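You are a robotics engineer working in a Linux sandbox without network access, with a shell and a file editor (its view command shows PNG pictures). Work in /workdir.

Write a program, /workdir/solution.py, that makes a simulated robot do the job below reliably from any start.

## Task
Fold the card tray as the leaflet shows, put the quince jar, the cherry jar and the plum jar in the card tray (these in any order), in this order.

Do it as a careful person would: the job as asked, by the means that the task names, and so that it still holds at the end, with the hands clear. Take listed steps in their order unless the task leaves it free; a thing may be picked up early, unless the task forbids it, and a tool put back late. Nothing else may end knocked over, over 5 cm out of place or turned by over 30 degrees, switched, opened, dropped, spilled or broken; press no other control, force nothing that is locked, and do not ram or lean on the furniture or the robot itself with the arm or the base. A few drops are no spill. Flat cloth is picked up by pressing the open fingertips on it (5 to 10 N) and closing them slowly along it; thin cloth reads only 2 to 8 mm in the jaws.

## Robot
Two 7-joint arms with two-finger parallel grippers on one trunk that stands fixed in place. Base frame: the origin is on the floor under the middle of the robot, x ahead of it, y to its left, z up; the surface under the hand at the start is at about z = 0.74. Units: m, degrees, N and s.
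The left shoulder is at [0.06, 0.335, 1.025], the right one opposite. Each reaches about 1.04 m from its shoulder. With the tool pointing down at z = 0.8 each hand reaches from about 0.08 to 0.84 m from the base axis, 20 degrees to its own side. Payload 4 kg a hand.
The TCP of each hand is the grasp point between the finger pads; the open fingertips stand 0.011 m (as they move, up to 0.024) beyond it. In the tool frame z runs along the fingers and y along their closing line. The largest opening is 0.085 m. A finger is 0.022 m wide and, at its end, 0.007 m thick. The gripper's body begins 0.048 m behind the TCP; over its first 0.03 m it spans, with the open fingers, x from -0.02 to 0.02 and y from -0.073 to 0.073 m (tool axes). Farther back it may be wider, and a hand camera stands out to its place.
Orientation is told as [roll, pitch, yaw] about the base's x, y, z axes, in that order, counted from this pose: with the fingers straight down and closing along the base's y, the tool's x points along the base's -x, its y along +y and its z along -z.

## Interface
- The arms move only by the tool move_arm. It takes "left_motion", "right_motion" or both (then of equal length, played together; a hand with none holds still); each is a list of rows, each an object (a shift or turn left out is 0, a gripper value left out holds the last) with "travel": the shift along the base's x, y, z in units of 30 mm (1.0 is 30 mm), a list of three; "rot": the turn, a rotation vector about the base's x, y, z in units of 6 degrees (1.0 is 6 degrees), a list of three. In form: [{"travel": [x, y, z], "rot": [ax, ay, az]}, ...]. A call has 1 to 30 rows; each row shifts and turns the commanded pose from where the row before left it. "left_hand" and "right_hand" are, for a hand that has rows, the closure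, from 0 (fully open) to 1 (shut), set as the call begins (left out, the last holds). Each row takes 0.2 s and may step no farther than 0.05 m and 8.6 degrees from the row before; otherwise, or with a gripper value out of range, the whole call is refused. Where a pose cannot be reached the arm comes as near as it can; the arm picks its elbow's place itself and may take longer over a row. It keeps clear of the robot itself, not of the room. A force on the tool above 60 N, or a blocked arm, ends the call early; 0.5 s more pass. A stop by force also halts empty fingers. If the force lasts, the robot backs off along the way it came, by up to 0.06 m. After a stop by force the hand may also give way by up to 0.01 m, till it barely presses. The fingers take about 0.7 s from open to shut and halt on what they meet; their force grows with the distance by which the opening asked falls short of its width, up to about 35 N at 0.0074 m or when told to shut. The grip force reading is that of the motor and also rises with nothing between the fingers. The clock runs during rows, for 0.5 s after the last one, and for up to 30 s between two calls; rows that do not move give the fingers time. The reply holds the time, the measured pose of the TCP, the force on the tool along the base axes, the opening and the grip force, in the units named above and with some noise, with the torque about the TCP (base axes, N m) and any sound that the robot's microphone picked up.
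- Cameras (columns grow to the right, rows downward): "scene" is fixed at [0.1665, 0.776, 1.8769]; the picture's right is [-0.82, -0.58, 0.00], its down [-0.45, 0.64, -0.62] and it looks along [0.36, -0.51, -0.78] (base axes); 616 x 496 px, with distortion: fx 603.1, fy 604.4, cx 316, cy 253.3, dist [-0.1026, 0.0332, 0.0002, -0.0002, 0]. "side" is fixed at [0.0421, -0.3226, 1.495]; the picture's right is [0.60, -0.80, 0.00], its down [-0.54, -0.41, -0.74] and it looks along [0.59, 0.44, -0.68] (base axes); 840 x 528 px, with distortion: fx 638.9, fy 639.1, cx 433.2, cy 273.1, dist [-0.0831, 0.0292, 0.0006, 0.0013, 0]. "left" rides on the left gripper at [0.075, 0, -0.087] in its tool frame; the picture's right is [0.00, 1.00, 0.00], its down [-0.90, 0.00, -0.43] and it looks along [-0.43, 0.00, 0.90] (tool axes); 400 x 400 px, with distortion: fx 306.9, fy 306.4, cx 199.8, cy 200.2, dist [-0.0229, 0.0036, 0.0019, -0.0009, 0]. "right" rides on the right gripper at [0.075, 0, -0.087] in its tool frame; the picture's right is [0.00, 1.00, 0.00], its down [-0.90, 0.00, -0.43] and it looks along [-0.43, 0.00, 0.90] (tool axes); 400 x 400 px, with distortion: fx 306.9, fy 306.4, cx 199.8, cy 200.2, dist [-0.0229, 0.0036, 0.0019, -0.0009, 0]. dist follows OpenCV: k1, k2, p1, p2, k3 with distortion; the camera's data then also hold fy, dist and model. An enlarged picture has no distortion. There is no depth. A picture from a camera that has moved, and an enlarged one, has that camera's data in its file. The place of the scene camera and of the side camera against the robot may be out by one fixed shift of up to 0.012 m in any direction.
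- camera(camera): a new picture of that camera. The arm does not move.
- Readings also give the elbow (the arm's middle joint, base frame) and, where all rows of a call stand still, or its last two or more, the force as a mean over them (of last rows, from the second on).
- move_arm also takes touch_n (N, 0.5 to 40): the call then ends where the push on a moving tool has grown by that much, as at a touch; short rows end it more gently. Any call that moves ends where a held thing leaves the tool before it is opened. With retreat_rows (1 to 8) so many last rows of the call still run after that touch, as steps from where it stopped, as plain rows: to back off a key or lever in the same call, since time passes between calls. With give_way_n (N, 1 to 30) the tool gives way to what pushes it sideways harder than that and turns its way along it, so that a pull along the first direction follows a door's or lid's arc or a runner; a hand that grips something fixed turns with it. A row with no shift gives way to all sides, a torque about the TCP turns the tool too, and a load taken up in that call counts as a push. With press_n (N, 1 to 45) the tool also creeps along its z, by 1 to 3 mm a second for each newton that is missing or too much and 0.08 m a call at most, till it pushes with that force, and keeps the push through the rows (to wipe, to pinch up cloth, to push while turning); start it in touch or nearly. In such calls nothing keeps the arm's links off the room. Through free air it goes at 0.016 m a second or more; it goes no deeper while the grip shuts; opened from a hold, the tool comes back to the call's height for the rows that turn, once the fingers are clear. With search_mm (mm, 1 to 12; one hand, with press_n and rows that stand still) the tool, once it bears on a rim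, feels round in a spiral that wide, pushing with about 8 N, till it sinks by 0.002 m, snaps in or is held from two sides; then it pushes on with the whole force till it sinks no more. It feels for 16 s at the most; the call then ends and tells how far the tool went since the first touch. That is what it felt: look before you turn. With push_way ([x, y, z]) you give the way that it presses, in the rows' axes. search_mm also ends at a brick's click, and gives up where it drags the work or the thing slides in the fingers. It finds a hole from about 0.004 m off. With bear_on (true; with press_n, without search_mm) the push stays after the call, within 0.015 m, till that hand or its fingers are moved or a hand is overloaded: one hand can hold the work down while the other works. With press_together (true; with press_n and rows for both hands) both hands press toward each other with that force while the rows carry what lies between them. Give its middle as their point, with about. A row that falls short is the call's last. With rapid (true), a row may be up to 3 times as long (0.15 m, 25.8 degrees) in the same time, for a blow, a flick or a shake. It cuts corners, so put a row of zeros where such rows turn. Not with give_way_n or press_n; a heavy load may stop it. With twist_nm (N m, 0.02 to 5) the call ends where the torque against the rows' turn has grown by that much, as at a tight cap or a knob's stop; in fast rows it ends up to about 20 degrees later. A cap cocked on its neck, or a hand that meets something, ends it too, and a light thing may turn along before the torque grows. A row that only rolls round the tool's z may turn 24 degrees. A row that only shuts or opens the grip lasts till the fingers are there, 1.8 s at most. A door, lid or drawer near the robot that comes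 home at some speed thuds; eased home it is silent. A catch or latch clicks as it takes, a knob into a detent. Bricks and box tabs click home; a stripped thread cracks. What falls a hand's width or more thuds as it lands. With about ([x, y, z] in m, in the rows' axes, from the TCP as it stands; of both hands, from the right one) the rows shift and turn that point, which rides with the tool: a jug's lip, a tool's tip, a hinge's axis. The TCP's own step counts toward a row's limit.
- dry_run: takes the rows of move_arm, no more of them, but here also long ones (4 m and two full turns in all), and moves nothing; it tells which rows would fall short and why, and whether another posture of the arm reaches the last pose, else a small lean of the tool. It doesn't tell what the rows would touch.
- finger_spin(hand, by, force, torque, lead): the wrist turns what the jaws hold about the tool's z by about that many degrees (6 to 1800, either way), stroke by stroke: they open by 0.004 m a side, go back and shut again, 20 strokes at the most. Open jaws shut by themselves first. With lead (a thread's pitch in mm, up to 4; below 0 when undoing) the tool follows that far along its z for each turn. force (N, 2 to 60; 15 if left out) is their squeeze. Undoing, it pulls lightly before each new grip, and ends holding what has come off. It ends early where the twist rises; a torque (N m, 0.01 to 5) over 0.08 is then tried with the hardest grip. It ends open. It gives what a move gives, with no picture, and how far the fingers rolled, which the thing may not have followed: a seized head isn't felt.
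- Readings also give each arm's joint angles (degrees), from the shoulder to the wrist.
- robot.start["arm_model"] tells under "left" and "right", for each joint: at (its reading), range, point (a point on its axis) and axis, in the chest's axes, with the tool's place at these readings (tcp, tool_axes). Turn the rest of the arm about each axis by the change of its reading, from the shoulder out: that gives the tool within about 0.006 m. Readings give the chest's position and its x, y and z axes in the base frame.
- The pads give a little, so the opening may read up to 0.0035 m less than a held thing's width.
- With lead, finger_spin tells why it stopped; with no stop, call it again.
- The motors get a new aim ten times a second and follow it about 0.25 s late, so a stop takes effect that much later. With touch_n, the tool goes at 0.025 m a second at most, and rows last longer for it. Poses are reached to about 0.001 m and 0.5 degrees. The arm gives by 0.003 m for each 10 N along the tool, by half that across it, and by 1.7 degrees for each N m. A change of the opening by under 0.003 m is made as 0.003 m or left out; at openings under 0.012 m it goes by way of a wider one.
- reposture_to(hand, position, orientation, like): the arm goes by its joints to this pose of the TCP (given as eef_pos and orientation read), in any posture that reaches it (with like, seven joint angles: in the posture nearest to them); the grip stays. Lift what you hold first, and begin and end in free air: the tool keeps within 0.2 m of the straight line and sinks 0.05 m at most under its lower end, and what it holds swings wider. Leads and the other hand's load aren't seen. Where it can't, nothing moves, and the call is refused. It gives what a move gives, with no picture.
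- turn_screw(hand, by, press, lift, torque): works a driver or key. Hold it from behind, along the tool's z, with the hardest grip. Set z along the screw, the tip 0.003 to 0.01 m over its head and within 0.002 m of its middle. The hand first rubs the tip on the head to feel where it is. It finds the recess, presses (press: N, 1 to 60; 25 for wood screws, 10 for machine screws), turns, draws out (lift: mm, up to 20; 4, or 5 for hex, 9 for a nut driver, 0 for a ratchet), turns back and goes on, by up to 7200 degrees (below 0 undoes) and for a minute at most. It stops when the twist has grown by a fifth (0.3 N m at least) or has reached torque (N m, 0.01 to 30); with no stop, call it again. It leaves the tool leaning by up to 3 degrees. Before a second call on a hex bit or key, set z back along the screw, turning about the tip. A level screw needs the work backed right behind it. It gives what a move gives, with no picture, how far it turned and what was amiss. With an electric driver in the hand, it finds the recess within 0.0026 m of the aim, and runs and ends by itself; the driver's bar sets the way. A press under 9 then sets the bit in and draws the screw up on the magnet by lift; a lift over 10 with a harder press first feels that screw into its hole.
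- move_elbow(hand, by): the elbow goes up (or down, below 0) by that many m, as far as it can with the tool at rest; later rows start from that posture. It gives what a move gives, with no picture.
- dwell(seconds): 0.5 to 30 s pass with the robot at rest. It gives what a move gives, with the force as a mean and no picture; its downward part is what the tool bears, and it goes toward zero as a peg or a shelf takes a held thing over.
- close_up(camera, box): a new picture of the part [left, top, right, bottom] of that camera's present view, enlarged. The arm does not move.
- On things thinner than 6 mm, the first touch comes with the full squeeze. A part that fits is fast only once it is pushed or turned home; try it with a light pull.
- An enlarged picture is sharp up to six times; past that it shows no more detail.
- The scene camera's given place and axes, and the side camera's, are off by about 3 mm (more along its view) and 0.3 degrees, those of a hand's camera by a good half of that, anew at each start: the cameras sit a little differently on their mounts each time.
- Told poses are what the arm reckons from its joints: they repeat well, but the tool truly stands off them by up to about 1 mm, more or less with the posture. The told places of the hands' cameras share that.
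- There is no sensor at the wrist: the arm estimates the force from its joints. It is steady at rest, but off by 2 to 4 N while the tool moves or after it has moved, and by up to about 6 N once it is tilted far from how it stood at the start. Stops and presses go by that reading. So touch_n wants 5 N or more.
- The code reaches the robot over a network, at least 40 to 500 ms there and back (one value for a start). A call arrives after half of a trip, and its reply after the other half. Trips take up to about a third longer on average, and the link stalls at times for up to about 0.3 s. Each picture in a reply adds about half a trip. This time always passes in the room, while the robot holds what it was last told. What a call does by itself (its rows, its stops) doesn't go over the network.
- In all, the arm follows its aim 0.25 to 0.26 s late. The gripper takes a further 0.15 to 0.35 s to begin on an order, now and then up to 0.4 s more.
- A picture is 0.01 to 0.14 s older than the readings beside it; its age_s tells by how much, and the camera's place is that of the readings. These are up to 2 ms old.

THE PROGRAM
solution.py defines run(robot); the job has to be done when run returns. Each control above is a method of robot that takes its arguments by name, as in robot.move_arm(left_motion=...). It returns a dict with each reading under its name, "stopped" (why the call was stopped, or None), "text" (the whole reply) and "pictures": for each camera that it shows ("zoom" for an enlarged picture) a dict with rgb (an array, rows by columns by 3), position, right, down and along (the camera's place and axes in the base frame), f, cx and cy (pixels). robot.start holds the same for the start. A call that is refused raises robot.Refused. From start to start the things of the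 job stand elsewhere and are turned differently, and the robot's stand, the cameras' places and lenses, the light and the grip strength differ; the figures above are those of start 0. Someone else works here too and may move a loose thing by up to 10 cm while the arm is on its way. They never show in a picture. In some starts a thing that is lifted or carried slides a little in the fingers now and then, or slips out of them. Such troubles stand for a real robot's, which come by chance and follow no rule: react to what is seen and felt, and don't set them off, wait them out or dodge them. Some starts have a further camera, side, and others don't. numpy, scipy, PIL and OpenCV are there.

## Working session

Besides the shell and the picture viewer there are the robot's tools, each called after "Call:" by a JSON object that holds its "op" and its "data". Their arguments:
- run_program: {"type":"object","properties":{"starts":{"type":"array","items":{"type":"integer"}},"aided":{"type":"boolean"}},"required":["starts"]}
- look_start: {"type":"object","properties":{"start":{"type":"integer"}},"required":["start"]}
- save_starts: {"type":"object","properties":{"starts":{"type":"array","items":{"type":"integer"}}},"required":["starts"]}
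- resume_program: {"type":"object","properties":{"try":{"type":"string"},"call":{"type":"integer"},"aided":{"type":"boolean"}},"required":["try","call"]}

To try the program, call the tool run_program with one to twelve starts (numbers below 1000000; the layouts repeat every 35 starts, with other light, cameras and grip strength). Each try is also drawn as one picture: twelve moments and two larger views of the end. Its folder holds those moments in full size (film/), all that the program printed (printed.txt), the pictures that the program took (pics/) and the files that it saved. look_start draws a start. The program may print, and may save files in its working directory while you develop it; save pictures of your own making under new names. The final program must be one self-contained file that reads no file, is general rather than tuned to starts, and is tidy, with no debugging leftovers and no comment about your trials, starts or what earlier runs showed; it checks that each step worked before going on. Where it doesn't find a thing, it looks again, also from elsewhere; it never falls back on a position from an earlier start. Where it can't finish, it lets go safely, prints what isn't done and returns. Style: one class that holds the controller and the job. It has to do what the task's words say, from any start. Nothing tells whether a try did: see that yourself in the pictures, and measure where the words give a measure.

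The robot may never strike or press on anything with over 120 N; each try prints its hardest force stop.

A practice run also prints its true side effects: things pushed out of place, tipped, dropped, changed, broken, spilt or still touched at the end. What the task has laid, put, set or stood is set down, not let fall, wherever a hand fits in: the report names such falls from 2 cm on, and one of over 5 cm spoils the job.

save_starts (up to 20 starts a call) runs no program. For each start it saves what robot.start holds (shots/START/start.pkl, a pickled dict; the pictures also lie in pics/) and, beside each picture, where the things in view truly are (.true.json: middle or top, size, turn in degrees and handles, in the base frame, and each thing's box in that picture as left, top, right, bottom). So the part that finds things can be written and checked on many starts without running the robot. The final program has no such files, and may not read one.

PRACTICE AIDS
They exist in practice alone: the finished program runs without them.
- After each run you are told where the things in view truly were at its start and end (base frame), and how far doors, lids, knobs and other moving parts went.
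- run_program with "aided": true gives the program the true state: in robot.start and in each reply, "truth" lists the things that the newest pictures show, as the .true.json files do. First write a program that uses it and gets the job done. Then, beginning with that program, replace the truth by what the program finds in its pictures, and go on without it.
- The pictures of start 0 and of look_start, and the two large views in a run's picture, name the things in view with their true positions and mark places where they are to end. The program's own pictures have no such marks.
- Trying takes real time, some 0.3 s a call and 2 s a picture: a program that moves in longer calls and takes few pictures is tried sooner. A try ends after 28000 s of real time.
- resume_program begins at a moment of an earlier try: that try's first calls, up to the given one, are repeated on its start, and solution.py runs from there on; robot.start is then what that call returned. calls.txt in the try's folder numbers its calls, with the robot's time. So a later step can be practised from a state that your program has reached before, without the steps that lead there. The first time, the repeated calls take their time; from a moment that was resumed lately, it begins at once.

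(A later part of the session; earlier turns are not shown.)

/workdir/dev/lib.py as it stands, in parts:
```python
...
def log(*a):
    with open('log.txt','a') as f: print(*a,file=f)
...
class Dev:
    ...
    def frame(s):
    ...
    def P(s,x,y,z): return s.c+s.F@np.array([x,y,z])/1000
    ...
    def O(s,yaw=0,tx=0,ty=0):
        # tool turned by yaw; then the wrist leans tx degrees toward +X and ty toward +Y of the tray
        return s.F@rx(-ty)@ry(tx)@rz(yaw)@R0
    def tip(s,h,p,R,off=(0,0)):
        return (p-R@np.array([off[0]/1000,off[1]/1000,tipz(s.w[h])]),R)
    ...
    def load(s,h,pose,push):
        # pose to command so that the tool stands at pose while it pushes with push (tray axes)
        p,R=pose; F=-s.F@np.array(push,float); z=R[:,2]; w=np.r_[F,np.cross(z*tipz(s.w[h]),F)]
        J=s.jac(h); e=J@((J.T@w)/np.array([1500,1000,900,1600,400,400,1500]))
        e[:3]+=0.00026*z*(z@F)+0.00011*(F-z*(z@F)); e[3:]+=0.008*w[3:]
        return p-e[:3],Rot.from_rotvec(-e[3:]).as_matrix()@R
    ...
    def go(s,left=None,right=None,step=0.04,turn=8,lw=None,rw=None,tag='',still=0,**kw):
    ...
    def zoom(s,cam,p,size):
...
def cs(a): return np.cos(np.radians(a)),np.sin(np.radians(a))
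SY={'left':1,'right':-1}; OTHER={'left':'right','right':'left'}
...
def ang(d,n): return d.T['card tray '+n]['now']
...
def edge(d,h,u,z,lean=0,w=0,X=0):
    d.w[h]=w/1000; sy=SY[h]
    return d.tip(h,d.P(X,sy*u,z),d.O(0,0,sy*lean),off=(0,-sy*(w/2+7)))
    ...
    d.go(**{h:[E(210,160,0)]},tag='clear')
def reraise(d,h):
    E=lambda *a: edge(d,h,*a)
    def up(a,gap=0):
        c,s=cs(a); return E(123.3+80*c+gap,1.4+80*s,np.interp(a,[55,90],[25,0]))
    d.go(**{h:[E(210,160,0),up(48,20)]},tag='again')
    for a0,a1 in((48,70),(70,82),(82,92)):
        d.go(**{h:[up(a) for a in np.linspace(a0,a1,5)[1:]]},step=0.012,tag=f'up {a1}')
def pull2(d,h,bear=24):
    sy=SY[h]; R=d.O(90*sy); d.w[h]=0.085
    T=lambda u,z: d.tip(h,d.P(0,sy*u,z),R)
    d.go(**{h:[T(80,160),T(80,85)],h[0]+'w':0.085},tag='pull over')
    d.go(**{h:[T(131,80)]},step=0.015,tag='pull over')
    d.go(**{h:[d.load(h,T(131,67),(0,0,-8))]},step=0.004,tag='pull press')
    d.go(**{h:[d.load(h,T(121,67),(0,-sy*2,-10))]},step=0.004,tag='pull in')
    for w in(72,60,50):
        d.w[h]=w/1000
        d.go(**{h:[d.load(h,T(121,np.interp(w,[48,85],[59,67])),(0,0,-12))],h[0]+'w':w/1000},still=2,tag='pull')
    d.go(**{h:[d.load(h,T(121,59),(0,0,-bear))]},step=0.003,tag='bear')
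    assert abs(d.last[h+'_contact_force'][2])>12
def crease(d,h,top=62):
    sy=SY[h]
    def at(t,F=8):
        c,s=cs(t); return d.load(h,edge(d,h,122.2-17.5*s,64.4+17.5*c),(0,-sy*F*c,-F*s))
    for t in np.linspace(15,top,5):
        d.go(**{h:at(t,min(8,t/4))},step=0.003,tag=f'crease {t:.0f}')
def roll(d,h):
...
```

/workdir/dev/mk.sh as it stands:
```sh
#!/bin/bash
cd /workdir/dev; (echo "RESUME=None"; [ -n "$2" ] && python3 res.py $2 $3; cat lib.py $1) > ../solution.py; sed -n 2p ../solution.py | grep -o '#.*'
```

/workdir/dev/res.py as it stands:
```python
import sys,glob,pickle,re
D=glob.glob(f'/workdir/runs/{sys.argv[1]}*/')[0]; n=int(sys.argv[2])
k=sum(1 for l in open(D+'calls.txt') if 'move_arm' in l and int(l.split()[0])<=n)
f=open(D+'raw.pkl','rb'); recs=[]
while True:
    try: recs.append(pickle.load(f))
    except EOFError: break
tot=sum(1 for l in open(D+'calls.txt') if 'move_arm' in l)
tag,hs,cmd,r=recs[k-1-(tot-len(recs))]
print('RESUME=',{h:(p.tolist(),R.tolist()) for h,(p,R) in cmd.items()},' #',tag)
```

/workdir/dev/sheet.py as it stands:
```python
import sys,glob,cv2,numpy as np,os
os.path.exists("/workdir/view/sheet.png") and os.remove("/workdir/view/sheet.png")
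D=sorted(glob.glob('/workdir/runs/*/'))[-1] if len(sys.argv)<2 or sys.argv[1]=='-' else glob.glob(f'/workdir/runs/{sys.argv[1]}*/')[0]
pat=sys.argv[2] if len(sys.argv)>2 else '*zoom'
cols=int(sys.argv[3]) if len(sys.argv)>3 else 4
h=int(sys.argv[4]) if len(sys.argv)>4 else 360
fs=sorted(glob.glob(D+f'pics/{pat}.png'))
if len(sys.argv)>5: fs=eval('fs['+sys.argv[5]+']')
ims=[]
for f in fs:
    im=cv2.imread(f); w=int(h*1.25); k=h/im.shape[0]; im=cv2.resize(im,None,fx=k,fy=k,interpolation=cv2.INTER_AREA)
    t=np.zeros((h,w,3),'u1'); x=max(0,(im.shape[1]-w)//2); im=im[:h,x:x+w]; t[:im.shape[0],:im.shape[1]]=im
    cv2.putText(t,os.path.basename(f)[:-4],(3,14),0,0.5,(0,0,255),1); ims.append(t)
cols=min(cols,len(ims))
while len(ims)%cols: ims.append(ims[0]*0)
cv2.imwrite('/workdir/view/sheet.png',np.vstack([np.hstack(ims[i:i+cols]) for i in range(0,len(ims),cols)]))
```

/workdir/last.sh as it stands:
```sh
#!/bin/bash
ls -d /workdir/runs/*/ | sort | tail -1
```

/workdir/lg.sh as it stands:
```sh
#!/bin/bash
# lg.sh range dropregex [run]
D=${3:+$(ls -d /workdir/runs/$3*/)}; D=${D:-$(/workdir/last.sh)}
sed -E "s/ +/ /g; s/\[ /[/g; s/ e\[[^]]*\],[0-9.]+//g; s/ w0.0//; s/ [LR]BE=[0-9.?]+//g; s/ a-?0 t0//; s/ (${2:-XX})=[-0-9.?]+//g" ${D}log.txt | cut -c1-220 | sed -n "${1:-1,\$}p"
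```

```bash
cd /workdir && ./lg.sh '' 'LWT|LIW'; python3 dev/sheet.py - '*zoom' 4 340
```

```text
[0.497 0.08 0.74 ] -9.0
[1] pull over L tip[2. 79. 84.6] F[1.4 1.5 1.6] w85.2 FW=71.2 BW=71.5 LFE=73.5 RFE=74.5 LOW=48.4 ROW=48.2 RWT=1.4 RIW=27.1 |[0 0 1] 
[2] pull over L tip[1.6 130.7 79.5] F[1.3 -0.6 0.5] w85.2 FW=71.2 BW=71.5 LFE=73.5 RFE=74.5 LOW=48.4 ROW=48.2 RWT=1.4 RIW=27.1 |[0 0 1] 
[3] pull press L tip[2.2 130.7 66. ] F[0.6 0.6 7.3] w85.6 FW=71.4 BW=72.0 LFE=73.5 RFE=74.5 LOW=48.4 ROW=48.2 RWT=1.4 RIW=27.1 |[0 0 1] 
[4] pull in L tip[2. 120.1 64.9] F[-0.1 2.2 5.8] w86.8 FW=73.2 BW=73.9 LFE=86.9 RFE=74.5 LOW=48.4 ROW=48.2 RWT=1.4 RIW=27.1 |[0 0 1] 
[5] pull L tip[1.5 121. 61.3] F[0.2 1.4 7.1] w70.8 FW=81.9 BW=83.7 LFE=85.5 RFE=76.8 LOW=48.4 ROW=39.8 RWT=1.4 RIW=27.1 |[0 0 1] 
[6] pull L tip[1.4 121.1 58.9] F[0.4 0.3 6.4] w61.6 FW=85.9 BW=88.0 LFE=85.4 RFE=81.2 LOW=48.4 ROW=39.1 RWT=1.4 RIW=27.0 |[0 0 1] 
[7] pull L tip[1.3 120.8 57. ] F[0.5 0.1 6. ] w50.4 FW=89.0 BW=89.6 LFE=85.9 RFE=85.0 LOW=45.6 ROW=39.0 RWT=1.3 RIW=27.0 |[0 0 1] 
[8] bear L tip[0.1 120.7 53.4] F[0.6 -1.4 11.2] w52.4 FW=90.7 BW=89.7 LFE=87.0 RFE=85.0? LOW=37.9 ROW=39.0 RWT=1.3 RIW=27.0 |[0 0 2] Traceback (most recent call last):
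  File "/workdir/dev/sheet.py", line 15, in <module>
    while len(ims)%cols: ims.append(ims[0]*0)
          ~~~~~~~~^~~~~
ZeroDivisionError: integer modulo by zero
```

View /workdir/view/sheet.png

```text
The path /workdir/view/sheet.png does not exist. Please provide a valid path.
```

```bash
cd /workdir && cat > dev/e26.py <<'EOF'
def run(robot):
    d=Dev(robot); d.frame(); log(d.c,d.a); d.w['right']=0
    h='right'
    reraise(d,h)
    crease(d,h)
    d.zoom('scene',d.P(0,-120,60),0.25)
    roll(d,h)
    d.zoom('scene',d.P(0,-120,60),0.25)
    d.go(right=edge(d,h,100,8,0,36),rw=0.036,still=3,tag='open')
    d.go(right=edge(d,h,100,100,0,36),step=0.02,tag='up')
    d.zoom('scene',d.P(0,-120,60),0.25)
EOF
dev/mk.sh e26.py 038 109
```

```text
# bear
```

Call:
{"op": "resume_program", "data": {"try": "038_start20", "call": 109, "aided": true}}

```text
start 20: the program ran to its end; ended at 317 s after 30 calls; force stops 0; side effects: harvest left front ear is still touched; harvest left back ear is still touched; picture: runs/039_start20/film.png
truly, at the start (base frame, m): card tray middle [0.498, 0.08, 0.741], turned -98.0 degrees; quince jar middle [0.54, 0.473, 0.776], turned -148.0 degrees; card tray inside top [0.502, 0.08, 0.743], turned -98.0 degrees; cherry jar middle [0.515, -0.421, 0.776], turned -160.0 degrees; plum jar middle [0.5, -0.311, 0.776], turned -101.0 degrees; card tray front wall middle [0.401, 0.095, 0.741], turned to 0.0 degrees (shut 90.0, open 0.0); card tray left front ear middle [0.424, 0.243, 0.741], turned to 0.0 degrees (shut 90.0, open 0.0); card tray left outer wall middle [0.52, 0.234, 0.741], turned to 0.0 degrees (shut 90.0, open 0.0); card tray right inner wall middle [0.465, -0.141, 0.741], turned to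 0.0 degrees (shut 90.0, open 0.0); card tray left wall top middle [0.525, 0.268, 0.741], turned to 0.0 degrees (shut 90.0, open 0.0); card tray right wall top middle [0.47, -0.108, 0.741], turned to 0.0 degrees (shut 90.0, open 0.0); card tray back wall middle [0.595, 0.066, 0.741], turned to 0.0 degrees (shut 90.0, open 0.0); card tray left inner wall middle [0.53, 0.302, 0.741], turned to 0.0 degrees (shut 90.0, open 0.0); card tray left back ear middle [0.615, 0.215, 0.741], turned to 0.0 degrees (shut 90.0, open 0.0); card tray right outer wall middle [0.475, -0.073, 0.741], turned to 0.0 degrees (shut 90.0, open 0.0); card tray right front ear middle [0.38, -0.054, 0.741], turned to 0.0 degrees (shut 90.0, open 0.0)
truly, at the end (base frame, m): card tray middle [0.497, 0.08, 0.742], turned -99.0 degrees; quince jar middle [0.54, 0.473, 0.776], turned -148.0 degrees; card tray inside top [0.501, 0.08, 0.743], turned -99.0 degrees; cherry jar middle [0.515, -0.421, 0.776], turned -160.0 degrees; plum jar middle [0.5, -0.311, 0.776], turned -101.0 degrees; card tray left back ear middle [0.552, 0.196, 0.772], turned to 84.5 degrees (shut 90.0, open 0.0); card tray left outer wall middle [0.52, 0.228, 0.759], turned to 34.5 degrees (shut 90.0, open 0.0); card tray left wall top middle [0.524, 0.256, 0.779], turned to 1.1 degrees (shut 90.0, open 0.0); card tray left inner wall middle [0.527, 0.274, 0.808], turned to 25.5 degrees (shut 90.0, open 0.0); card tray right back ear middle [0.516, -0.059, 0.772], turned to 60.5 degrees (shut 90.0, open 0.0); card tray right front ear middle [0.435, -0.047, 0.772], turned to 58.5 degrees (shut 90.0, open 0.0); card tray right outer wall middle [0.473, -0.073, 0.744], turned to 4.3 degrees (shut 90.0, open 0.0); card tray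 right inner wall middle [0.464, -0.129, 0.771], turned to 48.1 degrees (shut 90.0, open 0.0); card tray right wall top middle [0.468, -0.107, 0.747], turned to -0.1 degrees (shut 90.0, open 0.0); card tray back wall middle [0.563, 0.07, 0.773], turned to 89.2 degrees (shut 90.0, open 0.0); card tray front wall middle [0.431, 0.09, 0.773], turned to 89.9 degrees (shut 90.0, open 0.0)
truly, parts that move: card tray front wall turns from 90 (shut) to 0 (open) degrees: 0 at the start, 0 to 90.8 on the way, 89.9 at the end; card tray left front ear turns from 90 (shut) to 0 (open) degrees: 0 at the start, 0 to 87.2 on the way, 85.4 at the end; card tray left outer wall turns from 90 (shut) to 0 (open) degrees: 0 at the start, 0 to 48.4 on the way, 34.5 at the end; card tray right inner wall turns from 90 (shut) to 0 (open) degrees: 0 at the start, 0 to 94.9 on the way, 48.1 at the end; card tray left wall top turns from 90 (shut) to 0 (open) degrees: 0 at the start, 0 to 1.4 on the way, 1.1 at the end; card tray right wall top turns from 90 (shut) to 0 (open) degrees: 0 at the start, -0.2 to 12.1 on the way, -0.1 at the end; card tray back wall turns from 90 (shut) to 0 (open) degrees: 0 at the start, 0 to 90.3 on the way, 89.2 at the end; card tray left inner wall turns from 90 (shut) to 0 (open) degrees: 0 at the start, 0 to 26.1 on the way, 25.5 at the end
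```

```bash
cd /workdir && ./lg.sh '' 'LWT|LIW|LOW|LFE'; python3 dev/sheet.py - '*zoom' 4 340
```

```text
[0.497 0.08 0.74 ] -9.0
[1] again R tip[0.3 -203.3 57.7] F[1. -3. 3.4] FW=90.7? BW=90.0 RFE=74.8 ROW=2.6 RWT=12.1 RIW=70.4 |[0 0 1] 
[2] up 70 R tip[-0. -157.9 74.6] F[-0.1 -2.5 0.3] FW=90.7? BW=86.8 RFE=75.8 ROW=21.0 RWT=10.5 RIW=94.9 |[0 0 1] 
[3] up 82 R tip[-0.9 -141.1 79.2] F[1.4 -0.6 0.7] FW=90.7? BW=88.2 RFE=75.4 ROW=15.5 RIW=49.1 |[0 0 1] 
[4] up 92 R tip[-0.1 -127. 80.6] F[0.8 0. -0.1] FW=90.7? BW=88.3 RFE=75.3 ROW=14.8 RIW=49.1 |[0 0 1] 
[5] crease 15 R tip[-0.2 -122.2 80.9] F[0.3 -0.4 0.4] FW=90.7? BW=88.3 RFE=75.3 ROW=14.8 RIW=49.1 |[0 0 1] 
[6] crease 27 R tip[-1.8 -117.1 78.6] F[0.7 -0.9 1.2] FW=90.7? BW=88.4 RFE=75.3 ROW=14.8 RIW=49.1 |[0 0 1] 
[7] crease 38 R tip[-1.9 -114.5 75.7] F[0.3 -1.1 0.7] FW=90.7? BW=88.4 RFE=75.3 ROW=14.8 RIW=49.1 |[0 0 1] 
[8] crease 50 R tip[-2.1 -113.2 72.6] F[0.6 -0.2 0.8] FW=90.7? BW=88.4 RFE=75.3 ROW=14.8 RIW=49.1 |[0 0 1] 
[9] crease 62 R tip[-1.9 -112.3 68.6] F[0.7 0. 0.9] FW=88.5 BW=88.4? RFE=75.3 ROW=14.8 RIW=49.1 |[0 0 1] 
[12] slide R tip[-0.6 -106.6 75.2] F[1.1 -1.1 -0.7] FW=88.5 BW=88.4 RFE=75.3 ROW=14.8 RIW=49.1 |[0 0 1] 
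[13] open R tip[-1.2 -104.7 75.6] F[1.7 -0.6 1.1] w45.6 FW=88.5 BW=88.4 RFE=75.3 ROW=14.8 RIW=49.1 |[0 0 1] 
[14] down 68 R tip[-1.3 -104.9 66.9] F[2. -0.4 1.6] w45.6 FW=88.5 BW=88.4 RFE=75.3 ROW=14.8 RIW=49.1 |[0 0 1] 
[15] down 60 R tip[-0.9 -105.2 59.7] F[1.1 -0. 1.6] w45.6 FW=88.5 BW=88.4 RFE=75.3 ROW=14.8 RIW=49.1 |[0 0 1] 
[16] down 50 R tip[-1.2 -102.7 49.2] F[0.9 -1. 0.9] w45.6 FW=88.5 BW=88.4 RFE=75.3 ROW=14.8 RIW=49.1 |[0 0 1] 
[17] down 40 R tip[0.4 -101.9 42.6] F[2.2 -0.9 5.3] w46.0 FW=89.3 BW=88.9 RFE=75.1 ROW=11.6 RIW=49.0 |[0 0 1] 
[18] down 30 R tip[1.2 -101.4 41.3] F[0. -2.8 20.3] w47.3 g4 FW=89.7 BW=89.1 RFE=74.7 ROW=9.7 RIW=49.0 |[0 0 1] 
[19] close 38 R tip[1.4 -105.7 40.6] F[-0.5 -2.5 24.8] w40.0 g6 FW=89.9 BW=89.3 RFE=74.3 ROW=8.6 RIW=49.0 |[0 0 1] 
[20] close 30 R tip[1.5 -110.1 40.5] F[-2.1 -4. 29.6] w31.9 g5 FW=90.2 BW=89.6 RFE=73.7 ROW=7.3 RIW=49.0 |[0 0 1] 
[21] close 24 R tip[1.6 -113.3 40.5] F[-1.9 -6.2 32.9] w26.0 g6 FW=90.4 BW=89.9 RFE=73.4 ROW=6.2 RIW=49.0 |[0 0 1] 
[22] close 18 R tip[2. -116.6 40.1] F[-2.2 -5.6 36.7] w19.9 g5 FW=90.6 BW=90.0 RFE=73.3 ROW=5.6 RIW=49.0 |[0 0 1] 
[23] close 14 R tip[1.7 -118.9 39.9] F[-3.5 -7.1 40.7] w15.6 g5 FW=90.8 BW=90.2 RFE=73.0 ROW=4.9 RIW=48.9 |[0 0 1] 
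[24] close 11 R tip[1.7 -120.5 39.9] F[-3.9 -8.7 44.9] w12.7 g6 FW=90.8 BW=90.3 RFE=72.8 ROW=4.6 RIW=48.9 |[0 0 1] 
[25] close 8 R tip[-0.4 -121.1 11.5] F[0.1 -0.3 0.8] w7.2 FW=89.9 BW=89.3 RFE=63.9 ROW=5.1 RIW=48.2 |[0 0 2] 
[26] close 8 R tip[-0.2 -121.1 5.7] F[1. -1.2 0.5] w7.2 FW=89.9 BW=89.2 RFE=63.9 ROW=5.1 RIW=48.2 |[0 0 2] 
[28] open R tip[0. -125.3 7.7] F[1.7 -0.1 0.5] w36.4 FW=89.9 BW=89.2 RFE=58.5 ROW=4.3 RIW=48.1 |[0 0 1] 
[29] up R tip[-0.6 -124.9 100.3] F[0.9 0.3 -0.4] w36.4 FW=89.9 BW=89.2 RFE=58.5 ROW=4.3 RIW=48.1 |[0 0 2] 
```

View /workdir/view/sheet.png

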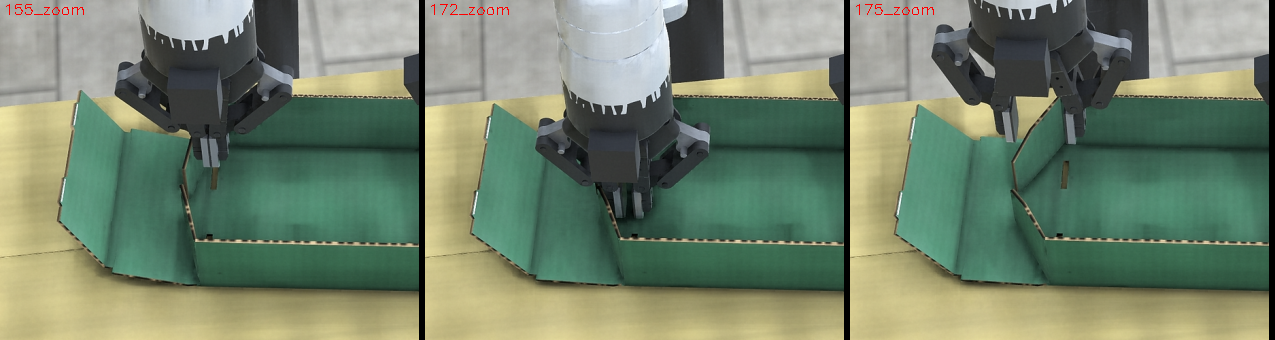

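```bash
cd /workdir && python3 - <<'EOF'
s=open('dev/lib.py').read()
i=s.index('def reraise')
j=s.index('def pull2')
s=s[:i]+'''def reraise(d,h):
    E=lambda *a: edge(d,h,*a)
    def pol(r,a,lean):
        c,s=cs(a); return E(123.3+r*c,1.4+r*s,lean)
    up=lambda a: pol(np.interp(a,[5,45,110],[111,105,102]),a,np.interp(a,[40,110],[35,5]))
    d.go(**{h:[E(270,140,20),E(270,30,35),up(15)]},tag='again')
    d.go(**{h:[up(a) for a in np.linspace(20,90,12)]},step=0.015,tag='up')
    d.go(**{h:[pol(92,88,10)]},step=0.006,tag='slide')
    d.go(**{h:[pol(80,86,5)]},step=0.006,tag='slide')
    d.go(**{h:[pol(80,93,0)]},step=0.006,tag='up')
    assert ang(d,h+' outer wall')>70
'''+s[j:]
open('dev/lib.py','w').write(s)
EOF
dev/mk.sh e26.py 038 109
```

```text
# bear
```

Call:
{"op": "resume_program", "data": {"try": "038_start20", "call": 109, "aided": true}}

```text
start 20: the program ran to its end; ended at 320 s after 31 calls; force stops 0; side effects: harvest left front ear is still touched; harvest left back ear is still touched; harvest right inner is still touched; picture: runs/040_start20/film.png
truly, at the start (base frame, m): card tray middle [0.498, 0.08, 0.741], turned -98.0 degrees; quince jar middle [0.54, 0.473, 0.776], turned -148.0 degrees; card tray inside top [0.502, 0.08, 0.743], turned -98.0 degrees; cherry jar middle [0.515, -0.421, 0.776], turned -160.0 degrees; plum jar middle [0.5, -0.311, 0.776], turned -101.0 degrees; card tray front wall middle [0.401, 0.095, 0.741], turned to 0.0 degrees (shut 90.0, open 0.0); card tray left front ear middle [0.424, 0.243, 0.741], turned to 0.0 degrees (shut 90.0, open 0.0); card tray left outer wall middle [0.52, 0.234, 0.741], turned to 0.0 degrees (shut 90.0, open 0.0); card tray right inner wall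 middle [0.465, -0.141, 0.741], turned to 0.0 degrees (shut 90.0, open 0.0); card tray left wall top middle [0.525, 0.268, 0.741], turned to 0.0 degrees (shut 90.0, open 0.0); card tray right wall top middle [0.47, -0.108, 0.741], turned to 0.0 degrees (shut 90.0, open 0.0); card tray back wall middle [0.595, 0.066, 0.741], turned to 0.0 degrees (shut 90.0, open 0.0); card tray left inner wall middle [0.53, 0.302, 0.741], turned to 0.0 degrees (shut 90.0, open 0.0); card tray left back ear middle [0.615, 0.215, 0.741], turned to 0.0 degrees (shut 90.0, open 0.0); card tray right outer wall middle [0.475, -0.073, 0.741], turned to 0.0 degrees (shut 90.0, open 0.0); card tray right front ear middle [0.38, -0.054, 0.741], turned to 0.0 degrees (shut 90.0, open 0.0)
truly, at the end (base frame, m): card tray middle [0.493, 0.061, 0.783], turned -99.0 degrees; quince jar middle [0.54, 0.473, 0.776], turned -148.0 degrees; card tray inside top [0.497, 0.061, 0.785], turned -99.0 degrees; cherry jar middle [0.515, -0.421, 0.776], turned -160.0 degrees; plum jar middle [0.5, -0.311, 0.776], turned -101.0 degrees; card tray right outer wall middle [0.477, -0.043, 0.855], turned to 89.1 degrees (shut 90.0, open 0.0); card tray right inner wall middle [0.479, -0.027, 0.857], turned to 115.0 degrees (shut 90.0, open 0.0); card tray right wall top middle [0.479, -0.03, 0.887], turned to 45.1 degrees (shut 90.0, open 0.0); card tray right front ear middle [0.441, -0.035, 0.852], turned to 89.6 degrees (shut 90.0, open 0.0); card tray right back ear middle [0.516, -0.046, 0.855], turned to 89.5 degrees (shut 90.0, open 0.0); card tray left back ear middle [0.552, 0.182, 0.771], turned to 79.9 degrees (shut 90.0, open 0.0); card tray left front ear middle [0.476, 0.19, 0.77], turned to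 86.6 degrees (shut 90.0, open 0.0); card tray left outer wall middle [0.516, 0.206, 0.75], turned to 36.4 degrees (shut 90.0, open 0.0); card tray left wall top middle [0.521, 0.239, 0.76], turned to 1.2 degrees (shut 90.0, open 0.0); card tray left inner wall middle [0.525, 0.264, 0.783], turned to 25.8 degrees (shut 90.0, open 0.0); card tray front wall middle [0.429, 0.082, 0.813], turned to 90.5 degrees (shut 90.0, open 0.0)
truly, parts that move: card tray front wall turns from 90 (shut) to 0 (open) degrees: 0 at the start, 0 to 91.4 on the way, 90.5 at the end; card tray left front ear turns from 90 (shut) to 0 (open) degrees: 0 at the start, 0 to 88 on the way, 86.6 at the end; card tray left outer wall turns from 90 (shut) to 0 (open) degrees: 0 at the start, 0 to 37.9 on the way, 36.4 at the end; card tray right inner wall turns from 90 (shut) to 0 (open) degrees: 0 at the start, 0 to 127 on the way, 115 at the end; card tray left wall top turns from 90 (shut) to 0 (open) degrees: 0 at the start, 0 to 1.3 on the way, 1.2 at the end; card tray right wall top turns from 90 (shut) to 0 (open) degrees: 0 at the start, 0 to 59.7 on the way, 45.1 at the end; card tray back wall turns from 90 (shut) to 0 (open) degrees: 0 at the start, 0 to 90.5 on the way, 90.5 at the end; card tray left inner wall turns from 90 (shut) to 0 (open) degrees: 0 at the start, 0 to 25.9 on the way, 25.8 at the end
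```

```bash
cd /workdir && ./lg.sh '' 'LWT|LIW|LOW|LFE'; python3 dev/sheet.py - '*zoom' 4 340
```

```text
[0.497 0.08 0.74 ] -9.0
[1] again R tip[-0.6 -234.4 24.4] F[0.1 -0.4 0.6] FW=90.7? BW=89.7 RFE=87.1 ROW=39.0 RWT=1.3 RIW=27.0 |[0 0 2] 
[2] up R tip[-0.8 -129.7 102.4] F[0.9 -1.1 1. ] FW=90.7? BW=89.9 RFE=89.2 ROW=79.5 RWT=2.5 RIW=29.7 |[0 0 2] 
[3] slide R tip[-0.4 -133.6 92.1] F[0.4 -0.7 1.1] FW=90.7? BW=89.9 RFE=89.1 ROW=79.3 RWT=3.4 RIW=31.7 |[0 0 2] 
[4] slide R tip[-0.7 -135.9 80.1] F[0.7 -2.1 1.7] FW=90.7? BW=90.0 RFE=89.3 ROW=82.0 RWT=3.4 RIW=31.8 |[0 0 1] 
[5] up R tip[-1.2 -126.3 80.9] F[1.3 -1.5 1.3] FW=90.7? BW=90.0 RFE=89.6 ROW=88.8 RWT=3.4 RIW=31.8 |[0 0 1] 
[6] crease 15 R tip[-1.4 -122.9 80.2] F[1.8 -2.4 1.6] FW=90.7? BW=90.0 RFE=90.0 ROW=90.4 RWT=5.0 RIW=32.9 |[0 0 2] 
[7] crease 27 R tip[-1.6 -119.4 78.9] F[0.4 -3.7 2.4] FW=90.7? BW=90.0 RFE=90.0 ROW=90.4 RWT=8.7 RIW=37.3 |[0 0 2] 
[8] crease 38 R tip[-1.3 -116.9 77. ] F[1.2 -5.3 4.8] FW=90.7? BW=90.1 RFE=90.1 ROW=90.4 RWT=12.8 RIW=44.4 |[0 1 1] 
[9] crease 50 R tip[-1.4 -114.9 75.4] F[1.3 -5.6 6.8] FW=90.7? BW=90.1 RFE=90.1 ROW=90.4 RWT=18.1 RIW=49.4 |[0 1 1] 
[10] crease 62 R tip[-1.4 -112.4 72.1] F[1.2 -4.5 7.8] FW=90.7? BW=90.1 RFE=90.0 ROW=90.4 RWT=32.4 RIW=49.8 |[0 1 1] 
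[13] slide R tip[-1.2 -107.8 75.1] F[0.5 -4.9 2.8] FW=91.2 BW=90.1? RFE=90.0 ROW=90.4 RWT=29.9 RIW=45.9 |[0 1 1] 
[14] open R tip[-0.5 -104.8 75.8] F[2.4 -1.7 3.1] w46.0 FW=91.3 BW=90.1? RFE=90.0 ROW=90.4 RWT=32.6 RIW=52.1 |[0 1 1] 
[15] down 68 R tip[-1.1 -104.7 68.3] F[2. -1.2 3.8] w46.0 FW=91.3 BW=90.1? RFE=89.9 ROW=90.3 RWT=34.5 RIW=60.4 |[0 1 1] 
[16] down 60 R tip[-1. -104.9 59.4] F[1.3 -1.6 3.5] w46.0 FW=91.3 BW=90.1? RFE=90.0 ROW=90.4 RWT=40.6 RIW=66.8 |[0 1 1] 
[17] down 50 R tip[-1.5 -102.6 50.1] F[-0.1 -0.5 2.9] w46.0 FW=91.3 BW=90.1? RFE=90.0 ROW=90.4 RWT=43.9 RIW=74.3 |[0 1 1] 
[18] down 40 R tip[-1.1 -102.2 39.5] F[1.6 -0.4 2.3] w46.0 FW=91.3 BW=90.1? RFE=89.8 ROW=90.3 RWT=44.7 RIW=84.1 |[0 1 1] 
[19] down 30 R tip[-1.1 -101.6 29.4] F[0. -0.9 2.4] w46.0 FW=91.4 BW=90.1? RFE=89.6 ROW=89.8 RWT=44.0 RIW=92.6 |[0 1 1] 
[20] close 38 R tip[-1.3 -105.9 26.5] F[-0.3 -0. 1.8] w38.4 FW=91.4 BW=90.1? RFE=89.6 ROW=88.7 RWT=43.4 RIW=101.3 |[0 1 1] 
[21] close 30 R tip[-0.7 -110. 23.5] F[0.5 1. 2.3] w30.4 FW=91.4 BW=90.1? RFE=89.6 ROW=88.4 RWT=42.3 RIW=111.5 |[0 1 1] 
[22] close 24 R tip[-0.6 -112.5 21.9] F[0.7 2.2 1.9] w24.8 FW=91.4 BW=90.1? RFE=89.6 ROW=89.4 RWT=41.5 RIW=118.9 |[0 1 1] 
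[23] close 18 R tip[-0.7 -115.7 19.6] F[1. 2.9 0.7] w18.0 FW=91.4 BW=90.1? RFE=90.0 ROW=90.4 RWT=41.4 RIW=127.0 |[0 1 2] 
[24] close 14 R tip[-1.1 -116.5 18.3] F[0.6 3.9 2. ] w15.1 g5 FW=91.4 BW=90.1? RFE=90.1 ROW=90.5 RWT=44.5 RIW=126.8 |[0 1 1] 
[25] close 11 R tip[-1.1 -118.3 15.3] F[1.1 0.6 -0.1] w12.4 g5 FW=91.4 BW=90.1? RFE=90.1 ROW=90.5 RWT=51.4 RIW=123.9 |[-1 0 2] stopped in row 3 (right hand): the held thing left the tool
[26] close 8 R tip[-0.8 -119.5 14.7] F[-1.1 0.1 4.1] w9.6 g8 FW=91.4 BW=90.1? RFE=90.0 ROW=90.5 RWT=56.8 RIW=122.0 |[0 0 1] 
[27] close 8 R tip[0.6 -119.8 10.8] F[0.8 -0.7 8.1] w9.6 g6 FW=91.4? BW=90.5 RFE=90.0 ROW=90.4 RWT=59.6 RIW=119.9 |[0 0 1] 
[29] open R tip[0.1 -124.4 8.5] F[2. 1.4 0.3] w36.0 FW=91.1 BW=90.5? RFE=89.6 ROW=90.0 RWT=50.8 RIW=119.2 |[-1 0 2] 
[30] up R tip[0.3 -124.6 100.9] F[1.1 1.3 -1.4] w36.0 FW=90.6 BW=90.5? RFE=89.6 ROW=89.2 RWT=45.1 RIW=115.5 |[-1 -19 44] a0 t20 
```

View /workdir/view/sheet.png

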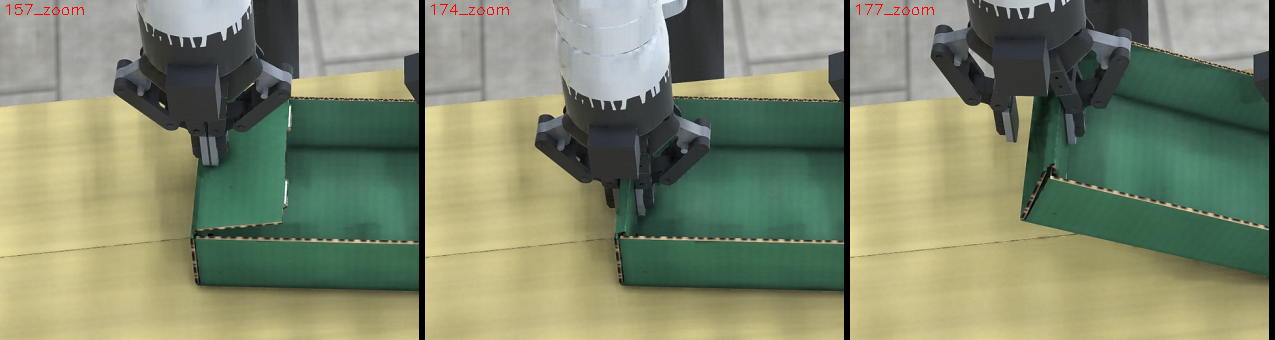

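```bash
cd /workdir && cat >> dev/lib.py <<'EOF'
def top(d,h):
    sy=SY[h]
    for e,z,H,F in ((109,70,5,12),(108,68,4,15),(108,66.5,3,18),(108,65.8,1,24)):
        d.go(**{h:d.load(h,edge(d,h,e,z),(0,-sy*H,-F))},step=0.003,tag=f'top {F}',still=15*(F>20))
    d.go(**{h:[edge(d,h,108,68),edge(d,h,112,74),edge(d,h,135,78),edge(d,h,175,75),edge(d,h,190,110)]},step=0.006,tag='release')
def roll2(d,h):
    sy=SY[h]; w=50
    d.go(**{h:edge(d,h,165,105,0,w),h[0]+'w':w/1000},still=3,tag='open')
    for u,z in [(140,90),(115,88),(95,80),(82,70),(78,60)]:
        d.go(**{h:edge(d,h,u,z,0,w)},step=0.008,tag=f'push {u}')
    Q=lambda u,z,w: edge(d,h,u-w-7,z,0,w)
    for u,z in [(126,50),(125,35)]:
        d.go(**{h:Q(u,z,w)},step=0.005,tag=f'down {z}')
    for w,z in [(40,30),(30,26),(24,22),(18,20),(14,18),(11,16),(8,12)]:
        d.go(**{h:Q(125,z,w),h[0]+'w':w/1000},step=0.003,still=2,tag=f'close {w}')
EOF
cat > dev/e26.py <<'EOF'
def run(robot):
    d=Dev(robot); d.frame(); log(d.c,d.a); d.w['right']=0
    h='right'
    top(d,h)
    d.zoom('scene',d.P(0,-120,60),0.25)
    roll2(d,h)
    d.zoom('scene',d.P(0,-120,60),0.25)
    d.go(right=edge(d,h,95,12,0,36),rw=0.036,still=3,tag='open')
    d.go(right=edge(d,h,95,100,0,36),step=0.02,tag='up')
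    d.zoom('scene',d.P(0,-120,60),0.25)
EOF
dev/mk.sh e26.py 040 119
```

```text
# crease 62
```

Call:
{"op": "resume_program", "data": {"try": "040_start20", "call": 119, "aided": true}}

```text
start 20: the program ran to its end; ended at 334 s after 26 calls; force stops 0; side effects: harvest left front ear is still touched; harvest left back ear is still touched; harvest right inner is still touched; picture: runs/041_start20/film.png
truly, at the start (base frame, m): card tray middle [0.498, 0.08, 0.741], turned -98.0 degrees; quince jar middle [0.54, 0.473, 0.776], turned -148.0 degrees; card tray inside top [0.502, 0.08, 0.743], turned -98.0 degrees; cherry jar middle [0.515, -0.421, 0.776], turned -160.0 degrees; plum jar middle [0.5, -0.311, 0.776], turned -101.0 degrees; card tray front wall middle [0.401, 0.095, 0.741], turned to 0.0 degrees (shut 90.0, open 0.0); card tray left front ear middle [0.424, 0.243, 0.741], turned to 0.0 degrees (shut 90.0, open 0.0); card tray left outer wall middle [0.52, 0.234, 0.741], turned to 0.0 degrees (shut 90.0, open 0.0); card tray right inner wall middle [0.465, -0.141, 0.741], turned to 0.0 degrees (shut 90.0, open 0.0); card tray left wall top middle [0.525, 0.268, 0.741], turned to 0.0 degrees (shut 90.0, open 0.0); card tray right wall top middle [0.47, -0.108, 0.741], turned to 0.0 degrees (shut 90.0, open 0.0); card tray back wall middle [0.595, 0.066, 0.741], turned to 0.0 degrees (shut 90.0, open 0.0); card tray left inner wall middle [0.53, 0.302, 0.741], turned to 0.0 degrees (shut 90.0, open 0.0); card tray left back ear middle [0.615, 0.215, 0.741], turned to 0.0 degrees (shut 90.0, open 0.0); card tray right outer wall middle [0.475, -0.073, 0.741], turned to 0.0 degrees (shut 90.0, open 0.0); card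 tray right front ear middle [0.38, -0.054, 0.741], turned to 0.0 degrees (shut 90.0, open 0.0)
truly, at the end (base frame, m): card tray middle [0.498, 0.081, 0.741], turned -99.0 degrees; quince jar middle [0.54, 0.473, 0.776], turned -148.0 degrees; card tray inside top [0.502, 0.081, 0.743], turned -99.0 degrees; cherry jar middle [0.515, -0.421, 0.776], turned -160.0 degrees; plum jar middle [0.5, -0.311, 0.776], turned -101.0 degrees; card tray right inner wall middle [0.481, -0.03, 0.804], turned to 40.7 degrees (shut 90.0, open 0.0); card tray right wall top middle [0.476, -0.063, 0.802], turned to 72.8 degrees (shut 90.0, open 0.0); card tray left back ear middle [0.554, 0.196, 0.773], turned to 85.8 degrees (shut 90.0, open 0.0); card tray left front ear middle [0.48, 0.208, 0.772], turned to 85.8 degrees (shut 90.0, open 0.0); card tray right outer wall middle [0.478, -0.053, 0.771], turned to 66.3 degrees (shut 90.0, open 0.0); card tray left outer wall middle [0.521, 0.228, 0.761], turned to 38.1 degrees (shut 90.0, open 0.0); card tray left wall top middle [0.525, 0.255, 0.783], turned to 1.2 degrees (shut 90.0, open 0.0); card tray right front ear middle [0.443, -0.033, 0.772], turned to 87.7 degrees (shut 90.0, open 0.0); card tray right back ear middle [0.517, -0.044, 0.773], turned to 87.3 degrees (shut 90.0, open 0.0); card tray left inner wall middle [0.527, 0.27, 0.813], turned to 25.8 degrees (shut 90.0, open 0.0); card tray back wall middle [0.565, 0.071, 0.773], turned to 88.0 degrees (shut 90.0, open 0.0)
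truly, parts that move: card tray front wall turns from 90 (shut) to 0 (open) degrees: 0 at the start, 0 to 91.5 on the way, 91.2 at the end; card tray left front ear turns from 90 (shut) to 0 (open) degrees: 0 at the start, 0 to 96.6 on the way, 85.8 at the end; card tray left outer wall turns from 90 (shut) to 0 (open) degrees: 0 at the start, 0 to 38.3 on the way, 38.1 at the end; card tray right inner wall turns from 90 (shut) to 0 (open) degrees: 0 at the start, 0 to 61.7 on the way, 40.7 at the end; card tray left wall top turns from 90 (shut) to 0 (open) degrees: 0 at the start, 0 to 1.3 on the way, 1.2 at the end; card tray right wall top turns from 90 (shut) to 0 (open) degrees: 0 at the start, 0 to 99.3 on the way, 72.8 at the end; card tray back wall turns from 90 (shut) to 0 (open) degrees: 0 at the start, 0 to 91.2 on the way, 88 at the end; card tray left inner wall turns from 90 (shut) to 0 (open) degrees: 0 at the start, 0 to 25.9 on the way, 25.8 at the end
```

```bash
cd /workdir && ./lg.sh '' 'LWT|LIW|LOW|LFE'; python3 dev/sheet.py - '*zoom' 4 340
```

```text
[0.497 0.081 0.74 ] -9.0
[1] top 12 R tip[-1.2 -111.9 69.8] F[1.7 -1.6 12.3] BW=90.2 RFE=90.0 ROW=90.4 RWT=45.9 RIW=46.1 |[0 0 1] 
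[2] top 15 R tip[-1.2 -110.6 67.4] F[2.8 -0.2 11.6] FW=91.2 BW=90.2? RFE=89.8 ROW=90.3 RWT=63.8 RIW=39.4 |[0 0 1] 
[3] top 18 R tip[-1.2 -111.6 64. ] F[2.5 1.2 11.9] FW=91.2 BW=90.2? RFE=89.6 ROW=89.0 RWT=86.3 RIW=34.3 |[0 0 1] 
[4] top 24 R tip[-1.4 -112.3 62.1] F[1.9 1.7 16.1] FW=91.2 BW=90.2? RFE=89.5 ROW=88.5 RWT=98.2 RIW=32.9 |[0 0 1] 
[5] release R tip[-1.3 -196.4 109.7] F[0.8 0.4 -0.7] FW=91.2? BW=90.4 RFE=88.3 ROW=50.3 RWT=54.9 RIW=27.5 |[0 0 1] 
[8] open R tip[-1.6 -197.1 103.8] F[0.6 -0. 1. ] w49.6 FW=91.2? BW=90.4 RFE=88.3 ROW=50.3 RWT=54.9 RIW=27.5 |[0 0 1] 
[9] push 140 R tip[-1.4 -172. 88.8] F[1.4 0.3 0.5] w49.6 FW=91.2? BW=90.4 RFE=88.3 ROW=50.3 RWT=54.9 RIW=27.5 |[0 0 1] 
[10] push 115 R tip[-1.3 -146.7 87.1] F[0.8 -0.8 1.5] w49.6 FW=91.2? BW=90.5 RFE=88.6 ROW=59.9 RWT=59.5 RIW=27.5 |[0 0 1] 
[11] push 95 R tip[-1.1 -126.1 79.1] F[1.6 -1.1 0.6] w49.6 FW=91.2? BW=90.5 RFE=88.9 ROW=68.9 RWT=66.3 RIW=30.1 |[0 0 1] 
[12] push 82 R tip[-1.2 -112.7 69.5] F[1. -0.7 1.3] w49.6 FW=91.5 BW=90.5? RFE=89.1 ROW=74.3 RWT=71.5 RIW=32.5 |[0 0 1] 
[13] push 78 R tip[-1.4 -110. 65.1] F[-1.6 -3.6 12.4] w50.8 g3 FW=91.5 BW=90.5? RFE=89.1 ROW=74.6 RWT=79.2 RIW=28.9 |[0 0 1] 
[14] down 50 R tip[0.7 -104.3 53.9] F[1.8 -7.3 9.9] w52.8 g6 FW=91.2 BW=90.5? RFE=90.1 ROW=90.4 RWT=85.2 RIW=32.3 |[1 7 1] a1 t0 
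[15] down 35 R tip[0.3 -101.3 38.2] F[2.1 -3.8 7.7] w55.6 g4 FW=91.2? BW=91.2 RFE=90.0 ROW=90.4 RWT=98.2 RIW=43.3 |[1 13 1] a1 t0 
[16] close 40 R tip[-0.2 -106. 33.3] F[2.2 -3. 7.9] w49.2 g6 FW=91.2? BW=91.2 RFE=90.0 ROW=90.4 RWT=99.3 RIW=58.5 |[1 13 1] a1 t0 
[17] close 30 R tip[0.1 -106.5 32.6] F[1.8 2.1 8.7] w48.4 g9 FW=91.2? BW=91.2 RFE=90.0 ROW=90.4 RWT=98.5 RIW=60.7 |[1 13 1] a1 t0 
[18] close 24 R tip[0.1 -106.5 32.5] F[1.1 4.5 13.6] w48.4 g8 FW=91.2? BW=91.2 RFE=89.9 ROW=90.4 RWT=98.5 RIW=60.7 |[1 13 1] a1 t0 
[19] close 18 R tip[0.1 -106.5 32.3] F[1. 8.3 15.7] w48.0 g8 FW=91.2? BW=91.2 RFE=89.8 ROW=90.3 RWT=98.5 RIW=60.8 |[1 13 1] a1 t0 
[20] close 14 R tip[0.1 -106.7 32.5] F[0.8 10.3 18.3] w48.0 g7 FW=91.2? BW=91.2 RFE=89.8 ROW=90.2 RWT=98.5 RIW=60.9 |[1 13 1] a1 t0 
[21] close 11 R tip[0.2 -106.8 31.7] F[0.8 10.4 20.8] w48.4 g9 FW=91.2? BW=91.2 RFE=89.7 ROW=90.1 RWT=98.5 RIW=61.0 |[1 13 1] a1 t0 
[22] close 8 R tip[0.3 -106.6 29.8] F[0.1 10.7 22.4] w49.2 g10 FW=91.2? BW=91.2 RFE=89.6 ROW=90.0 RWT=98.4 RIW=61.4 |[1 13 1] a1 t0 
[24] open R tip[0.2 -106.8 28. ] F[0.2 10.6 21.4] w50.4 g10 FW=91.2? BW=91.2 RFE=89.6 ROW=89.8 RWT=98.3 RIW=61.7 |[1 13 1] a1 t0 
[25] up R tip[-0.6 -120.8 65.5] F[0.6 -0.2 0.6] w36.4 FW=91.2? BW=88.4 RFE=87.9 ROW=67.9 RWT=72.5 RIW=40.5 |[1 0 1] stopped in row 4 (right hand): the held thing left the tool
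```

View /workdir/view/sheet.png

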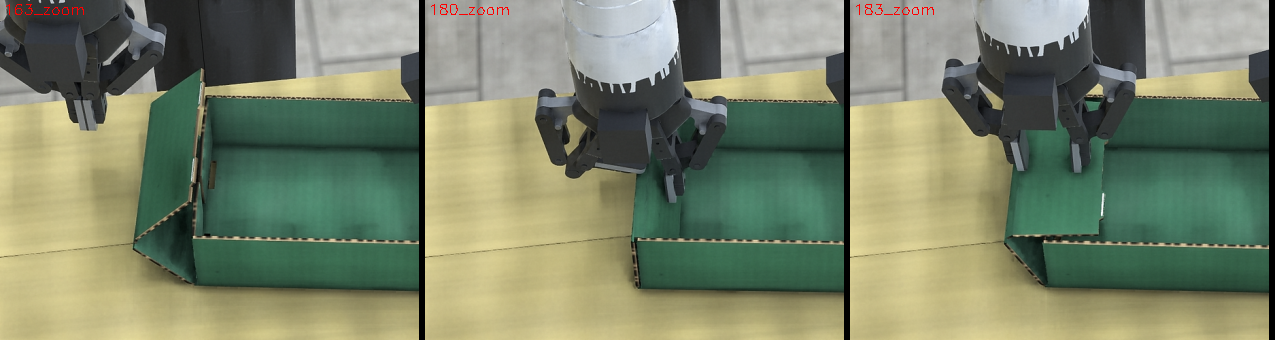

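```bash
cd /workdir && python3 - <<'EOF'
s=open('dev/lib.py').read()
i=s.index('def roll2')
s=s[:i]+'''def outer(d,h,u,z,lean,w,X=0):
    d.w[h]=w/1000; sy=SY[h]
    return d.tip(h,d.P(X,sy*u,z),d.O(0,0,sy*lean),off=(0,sy*w/2))
def roll2(d,h):
    w=54; O=lambda *a: outer(d,h,*a)
    d.go(**{h:O(205,95,30,w),h[0]+'w':w/1000},still=3,tag='open')
    for u,z,l in [(182,68,30),(168,48,30),(150,45,25),(135,45,12),(126,45,0)]:
        d.go(**{h:O(u,z,l,w)},step=0.008,tag=f'push {u}')
    for w,z in [(42,36),(32,28),(24,22),(18,20),(14,18),(11,16),(8,12)]:
        d.go(**{h:O(125,z,0,w),h[0]+'w':w/1000},step=0.003,still=2,tag=f'close {w}')
'''
open('dev/lib.py','w').write(s)
EOF
sed -i '/top(d,h)/,+1d' dev/e26.py; dev/mk.sh e26.py 041 124
```

```text
# release
```

Call:
{"op": "resume_program", "data": {"try": "041_start20", "call": 124, "aided": true}}

```text
start 20: the program ran to its end; ended at 331 s after 18 calls; force stops 0; side effects: harvest left front ear is still touched; harvest left back ear is still touched; picture: runs/042_start20/film.png
truly, at the start (base frame, m): card tray middle [0.498, 0.08, 0.741], turned -98.0 degrees; quince jar middle [0.54, 0.473, 0.776], turned -148.0 degrees; card tray inside top [0.502, 0.08, 0.743], turned -98.0 degrees; cherry jar middle [0.515, -0.421, 0.776], turned -160.0 degrees; plum jar middle [0.5, -0.311, 0.776], turned -101.0 degrees; card tray front wall middle [0.401, 0.095, 0.741], turned to 0.0 degrees (shut 90.0, open 0.0); card tray left front ear middle [0.424, 0.243, 0.741], turned to 0.0 degrees (shut 90.0, open 0.0); card tray left outer wall middle [0.52, 0.234, 0.741], turned to 0.0 degrees (shut 90.0, open 0.0); card tray right inner wall middle [0.465, -0.141, 0.741], turned to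 0.0 degrees (shut 90.0, open 0.0); card tray left wall top middle [0.525, 0.268, 0.741], turned to 0.0 degrees (shut 90.0, open 0.0); card tray right wall top middle [0.47, -0.108, 0.741], turned to 0.0 degrees (shut 90.0, open 0.0); card tray back wall middle [0.595, 0.066, 0.741], turned to 0.0 degrees (shut 90.0, open 0.0); card tray left inner wall middle [0.53, 0.302, 0.741], turned to 0.0 degrees (shut 90.0, open 0.0); card tray left back ear middle [0.615, 0.215, 0.741], turned to 0.0 degrees (shut 90.0, open 0.0); card tray right outer wall middle [0.475, -0.073, 0.741], turned to 0.0 degrees (shut 90.0, open 0.0); card tray right front ear middle [0.38, -0.054, 0.741], turned to 0.0 degrees (shut 90.0, open 0.0)
truly, at the end (base frame, m): card tray middle [0.496, 0.078, 0.748], turned -99.0 degrees; quince jar middle [0.54, 0.473, 0.776], turned -148.0 degrees; card tray inside top [0.5, 0.078, 0.75], turned -99.0 degrees; cherry jar middle [0.515, -0.421, 0.776], turned -160.0 degrees; plum jar middle [0.5, -0.311, 0.776], turned -101.0 degrees; card tray right inner wall middle [0.475, -0.051, 0.828], turned to 37.9 degrees (shut 90.0, open 0.0); card tray left back ear middle [0.551, 0.194, 0.772], turned to 86.5 degrees (shut 90.0, open 0.0); card tray left front ear middle [0.48, 0.205, 0.771], turned to 87.7 degrees (shut 90.0, open 0.0); card tray left outer wall middle [0.52, 0.225, 0.76], turned to 37.9 degrees (shut 90.0, open 0.0); card tray left wall top middle [0.524, 0.254, 0.78], turned to 1.3 degrees (shut 90.0, open 0.0); card tray right wall top middle [0.471, -0.079, 0.809], turned to 57.5 degrees (shut 90.0, open 0.0); card tray left inner wall middle [0.527, 0.271, 0.809], turned to 25.9 degrees (shut 90.0, open 0.0); card tray right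 outer wall middle [0.474, -0.062, 0.78], turned to 51.2 degrees (shut 90.0, open 0.0); card tray right front ear middle [0.442, -0.034, 0.784], turned to 88.3 degrees (shut 90.0, open 0.0); card tray right back ear middle [0.513, -0.046, 0.785], turned to 87.5 degrees (shut 90.0, open 0.0); card tray back wall middle [0.562, 0.069, 0.78], turned to 90.4 degrees (shut 90.0, open 0.0)
truly, parts that move: card tray front wall turns from 90 (shut) to 0 (open) degrees: 0 at the start, 0 to 91.6 on the way, 91.3 at the end; card tray left front ear turns from 90 (shut) to 0 (open) degrees: 0 at the start, 0 to 88.1 on the way, 87.7 at the end; card tray left outer wall turns from 90 (shut) to 0 (open) degrees: 0 at the start, 0 to 37.9 on the way, 37.9 at the end; card tray right inner wall turns from 90 (shut) to 0 (open) degrees: 0 at the start, 0 to 68.2 on the way, 37.9 at the end; card tray left wall top turns from 90 (shut) to 0 (open) degrees: 0 at the start, 0 to 1.3 on the way, 1.3 at the end; card tray right wall top turns from 90 (shut) to 0 (open) degrees: 0 at the start, 0 to 98.9 on the way, 57.5 at the end; card tray back wall turns from 90 (shut) to 0 (open) degrees: 0 at the start, 0 to 90.6 on the way, 90.4 at the end; card tray left inner wall turns from 90 (shut) to 0 (open) degrees: 0 at the start, 0 to 25.9 on the way, 25.9 at the end
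```

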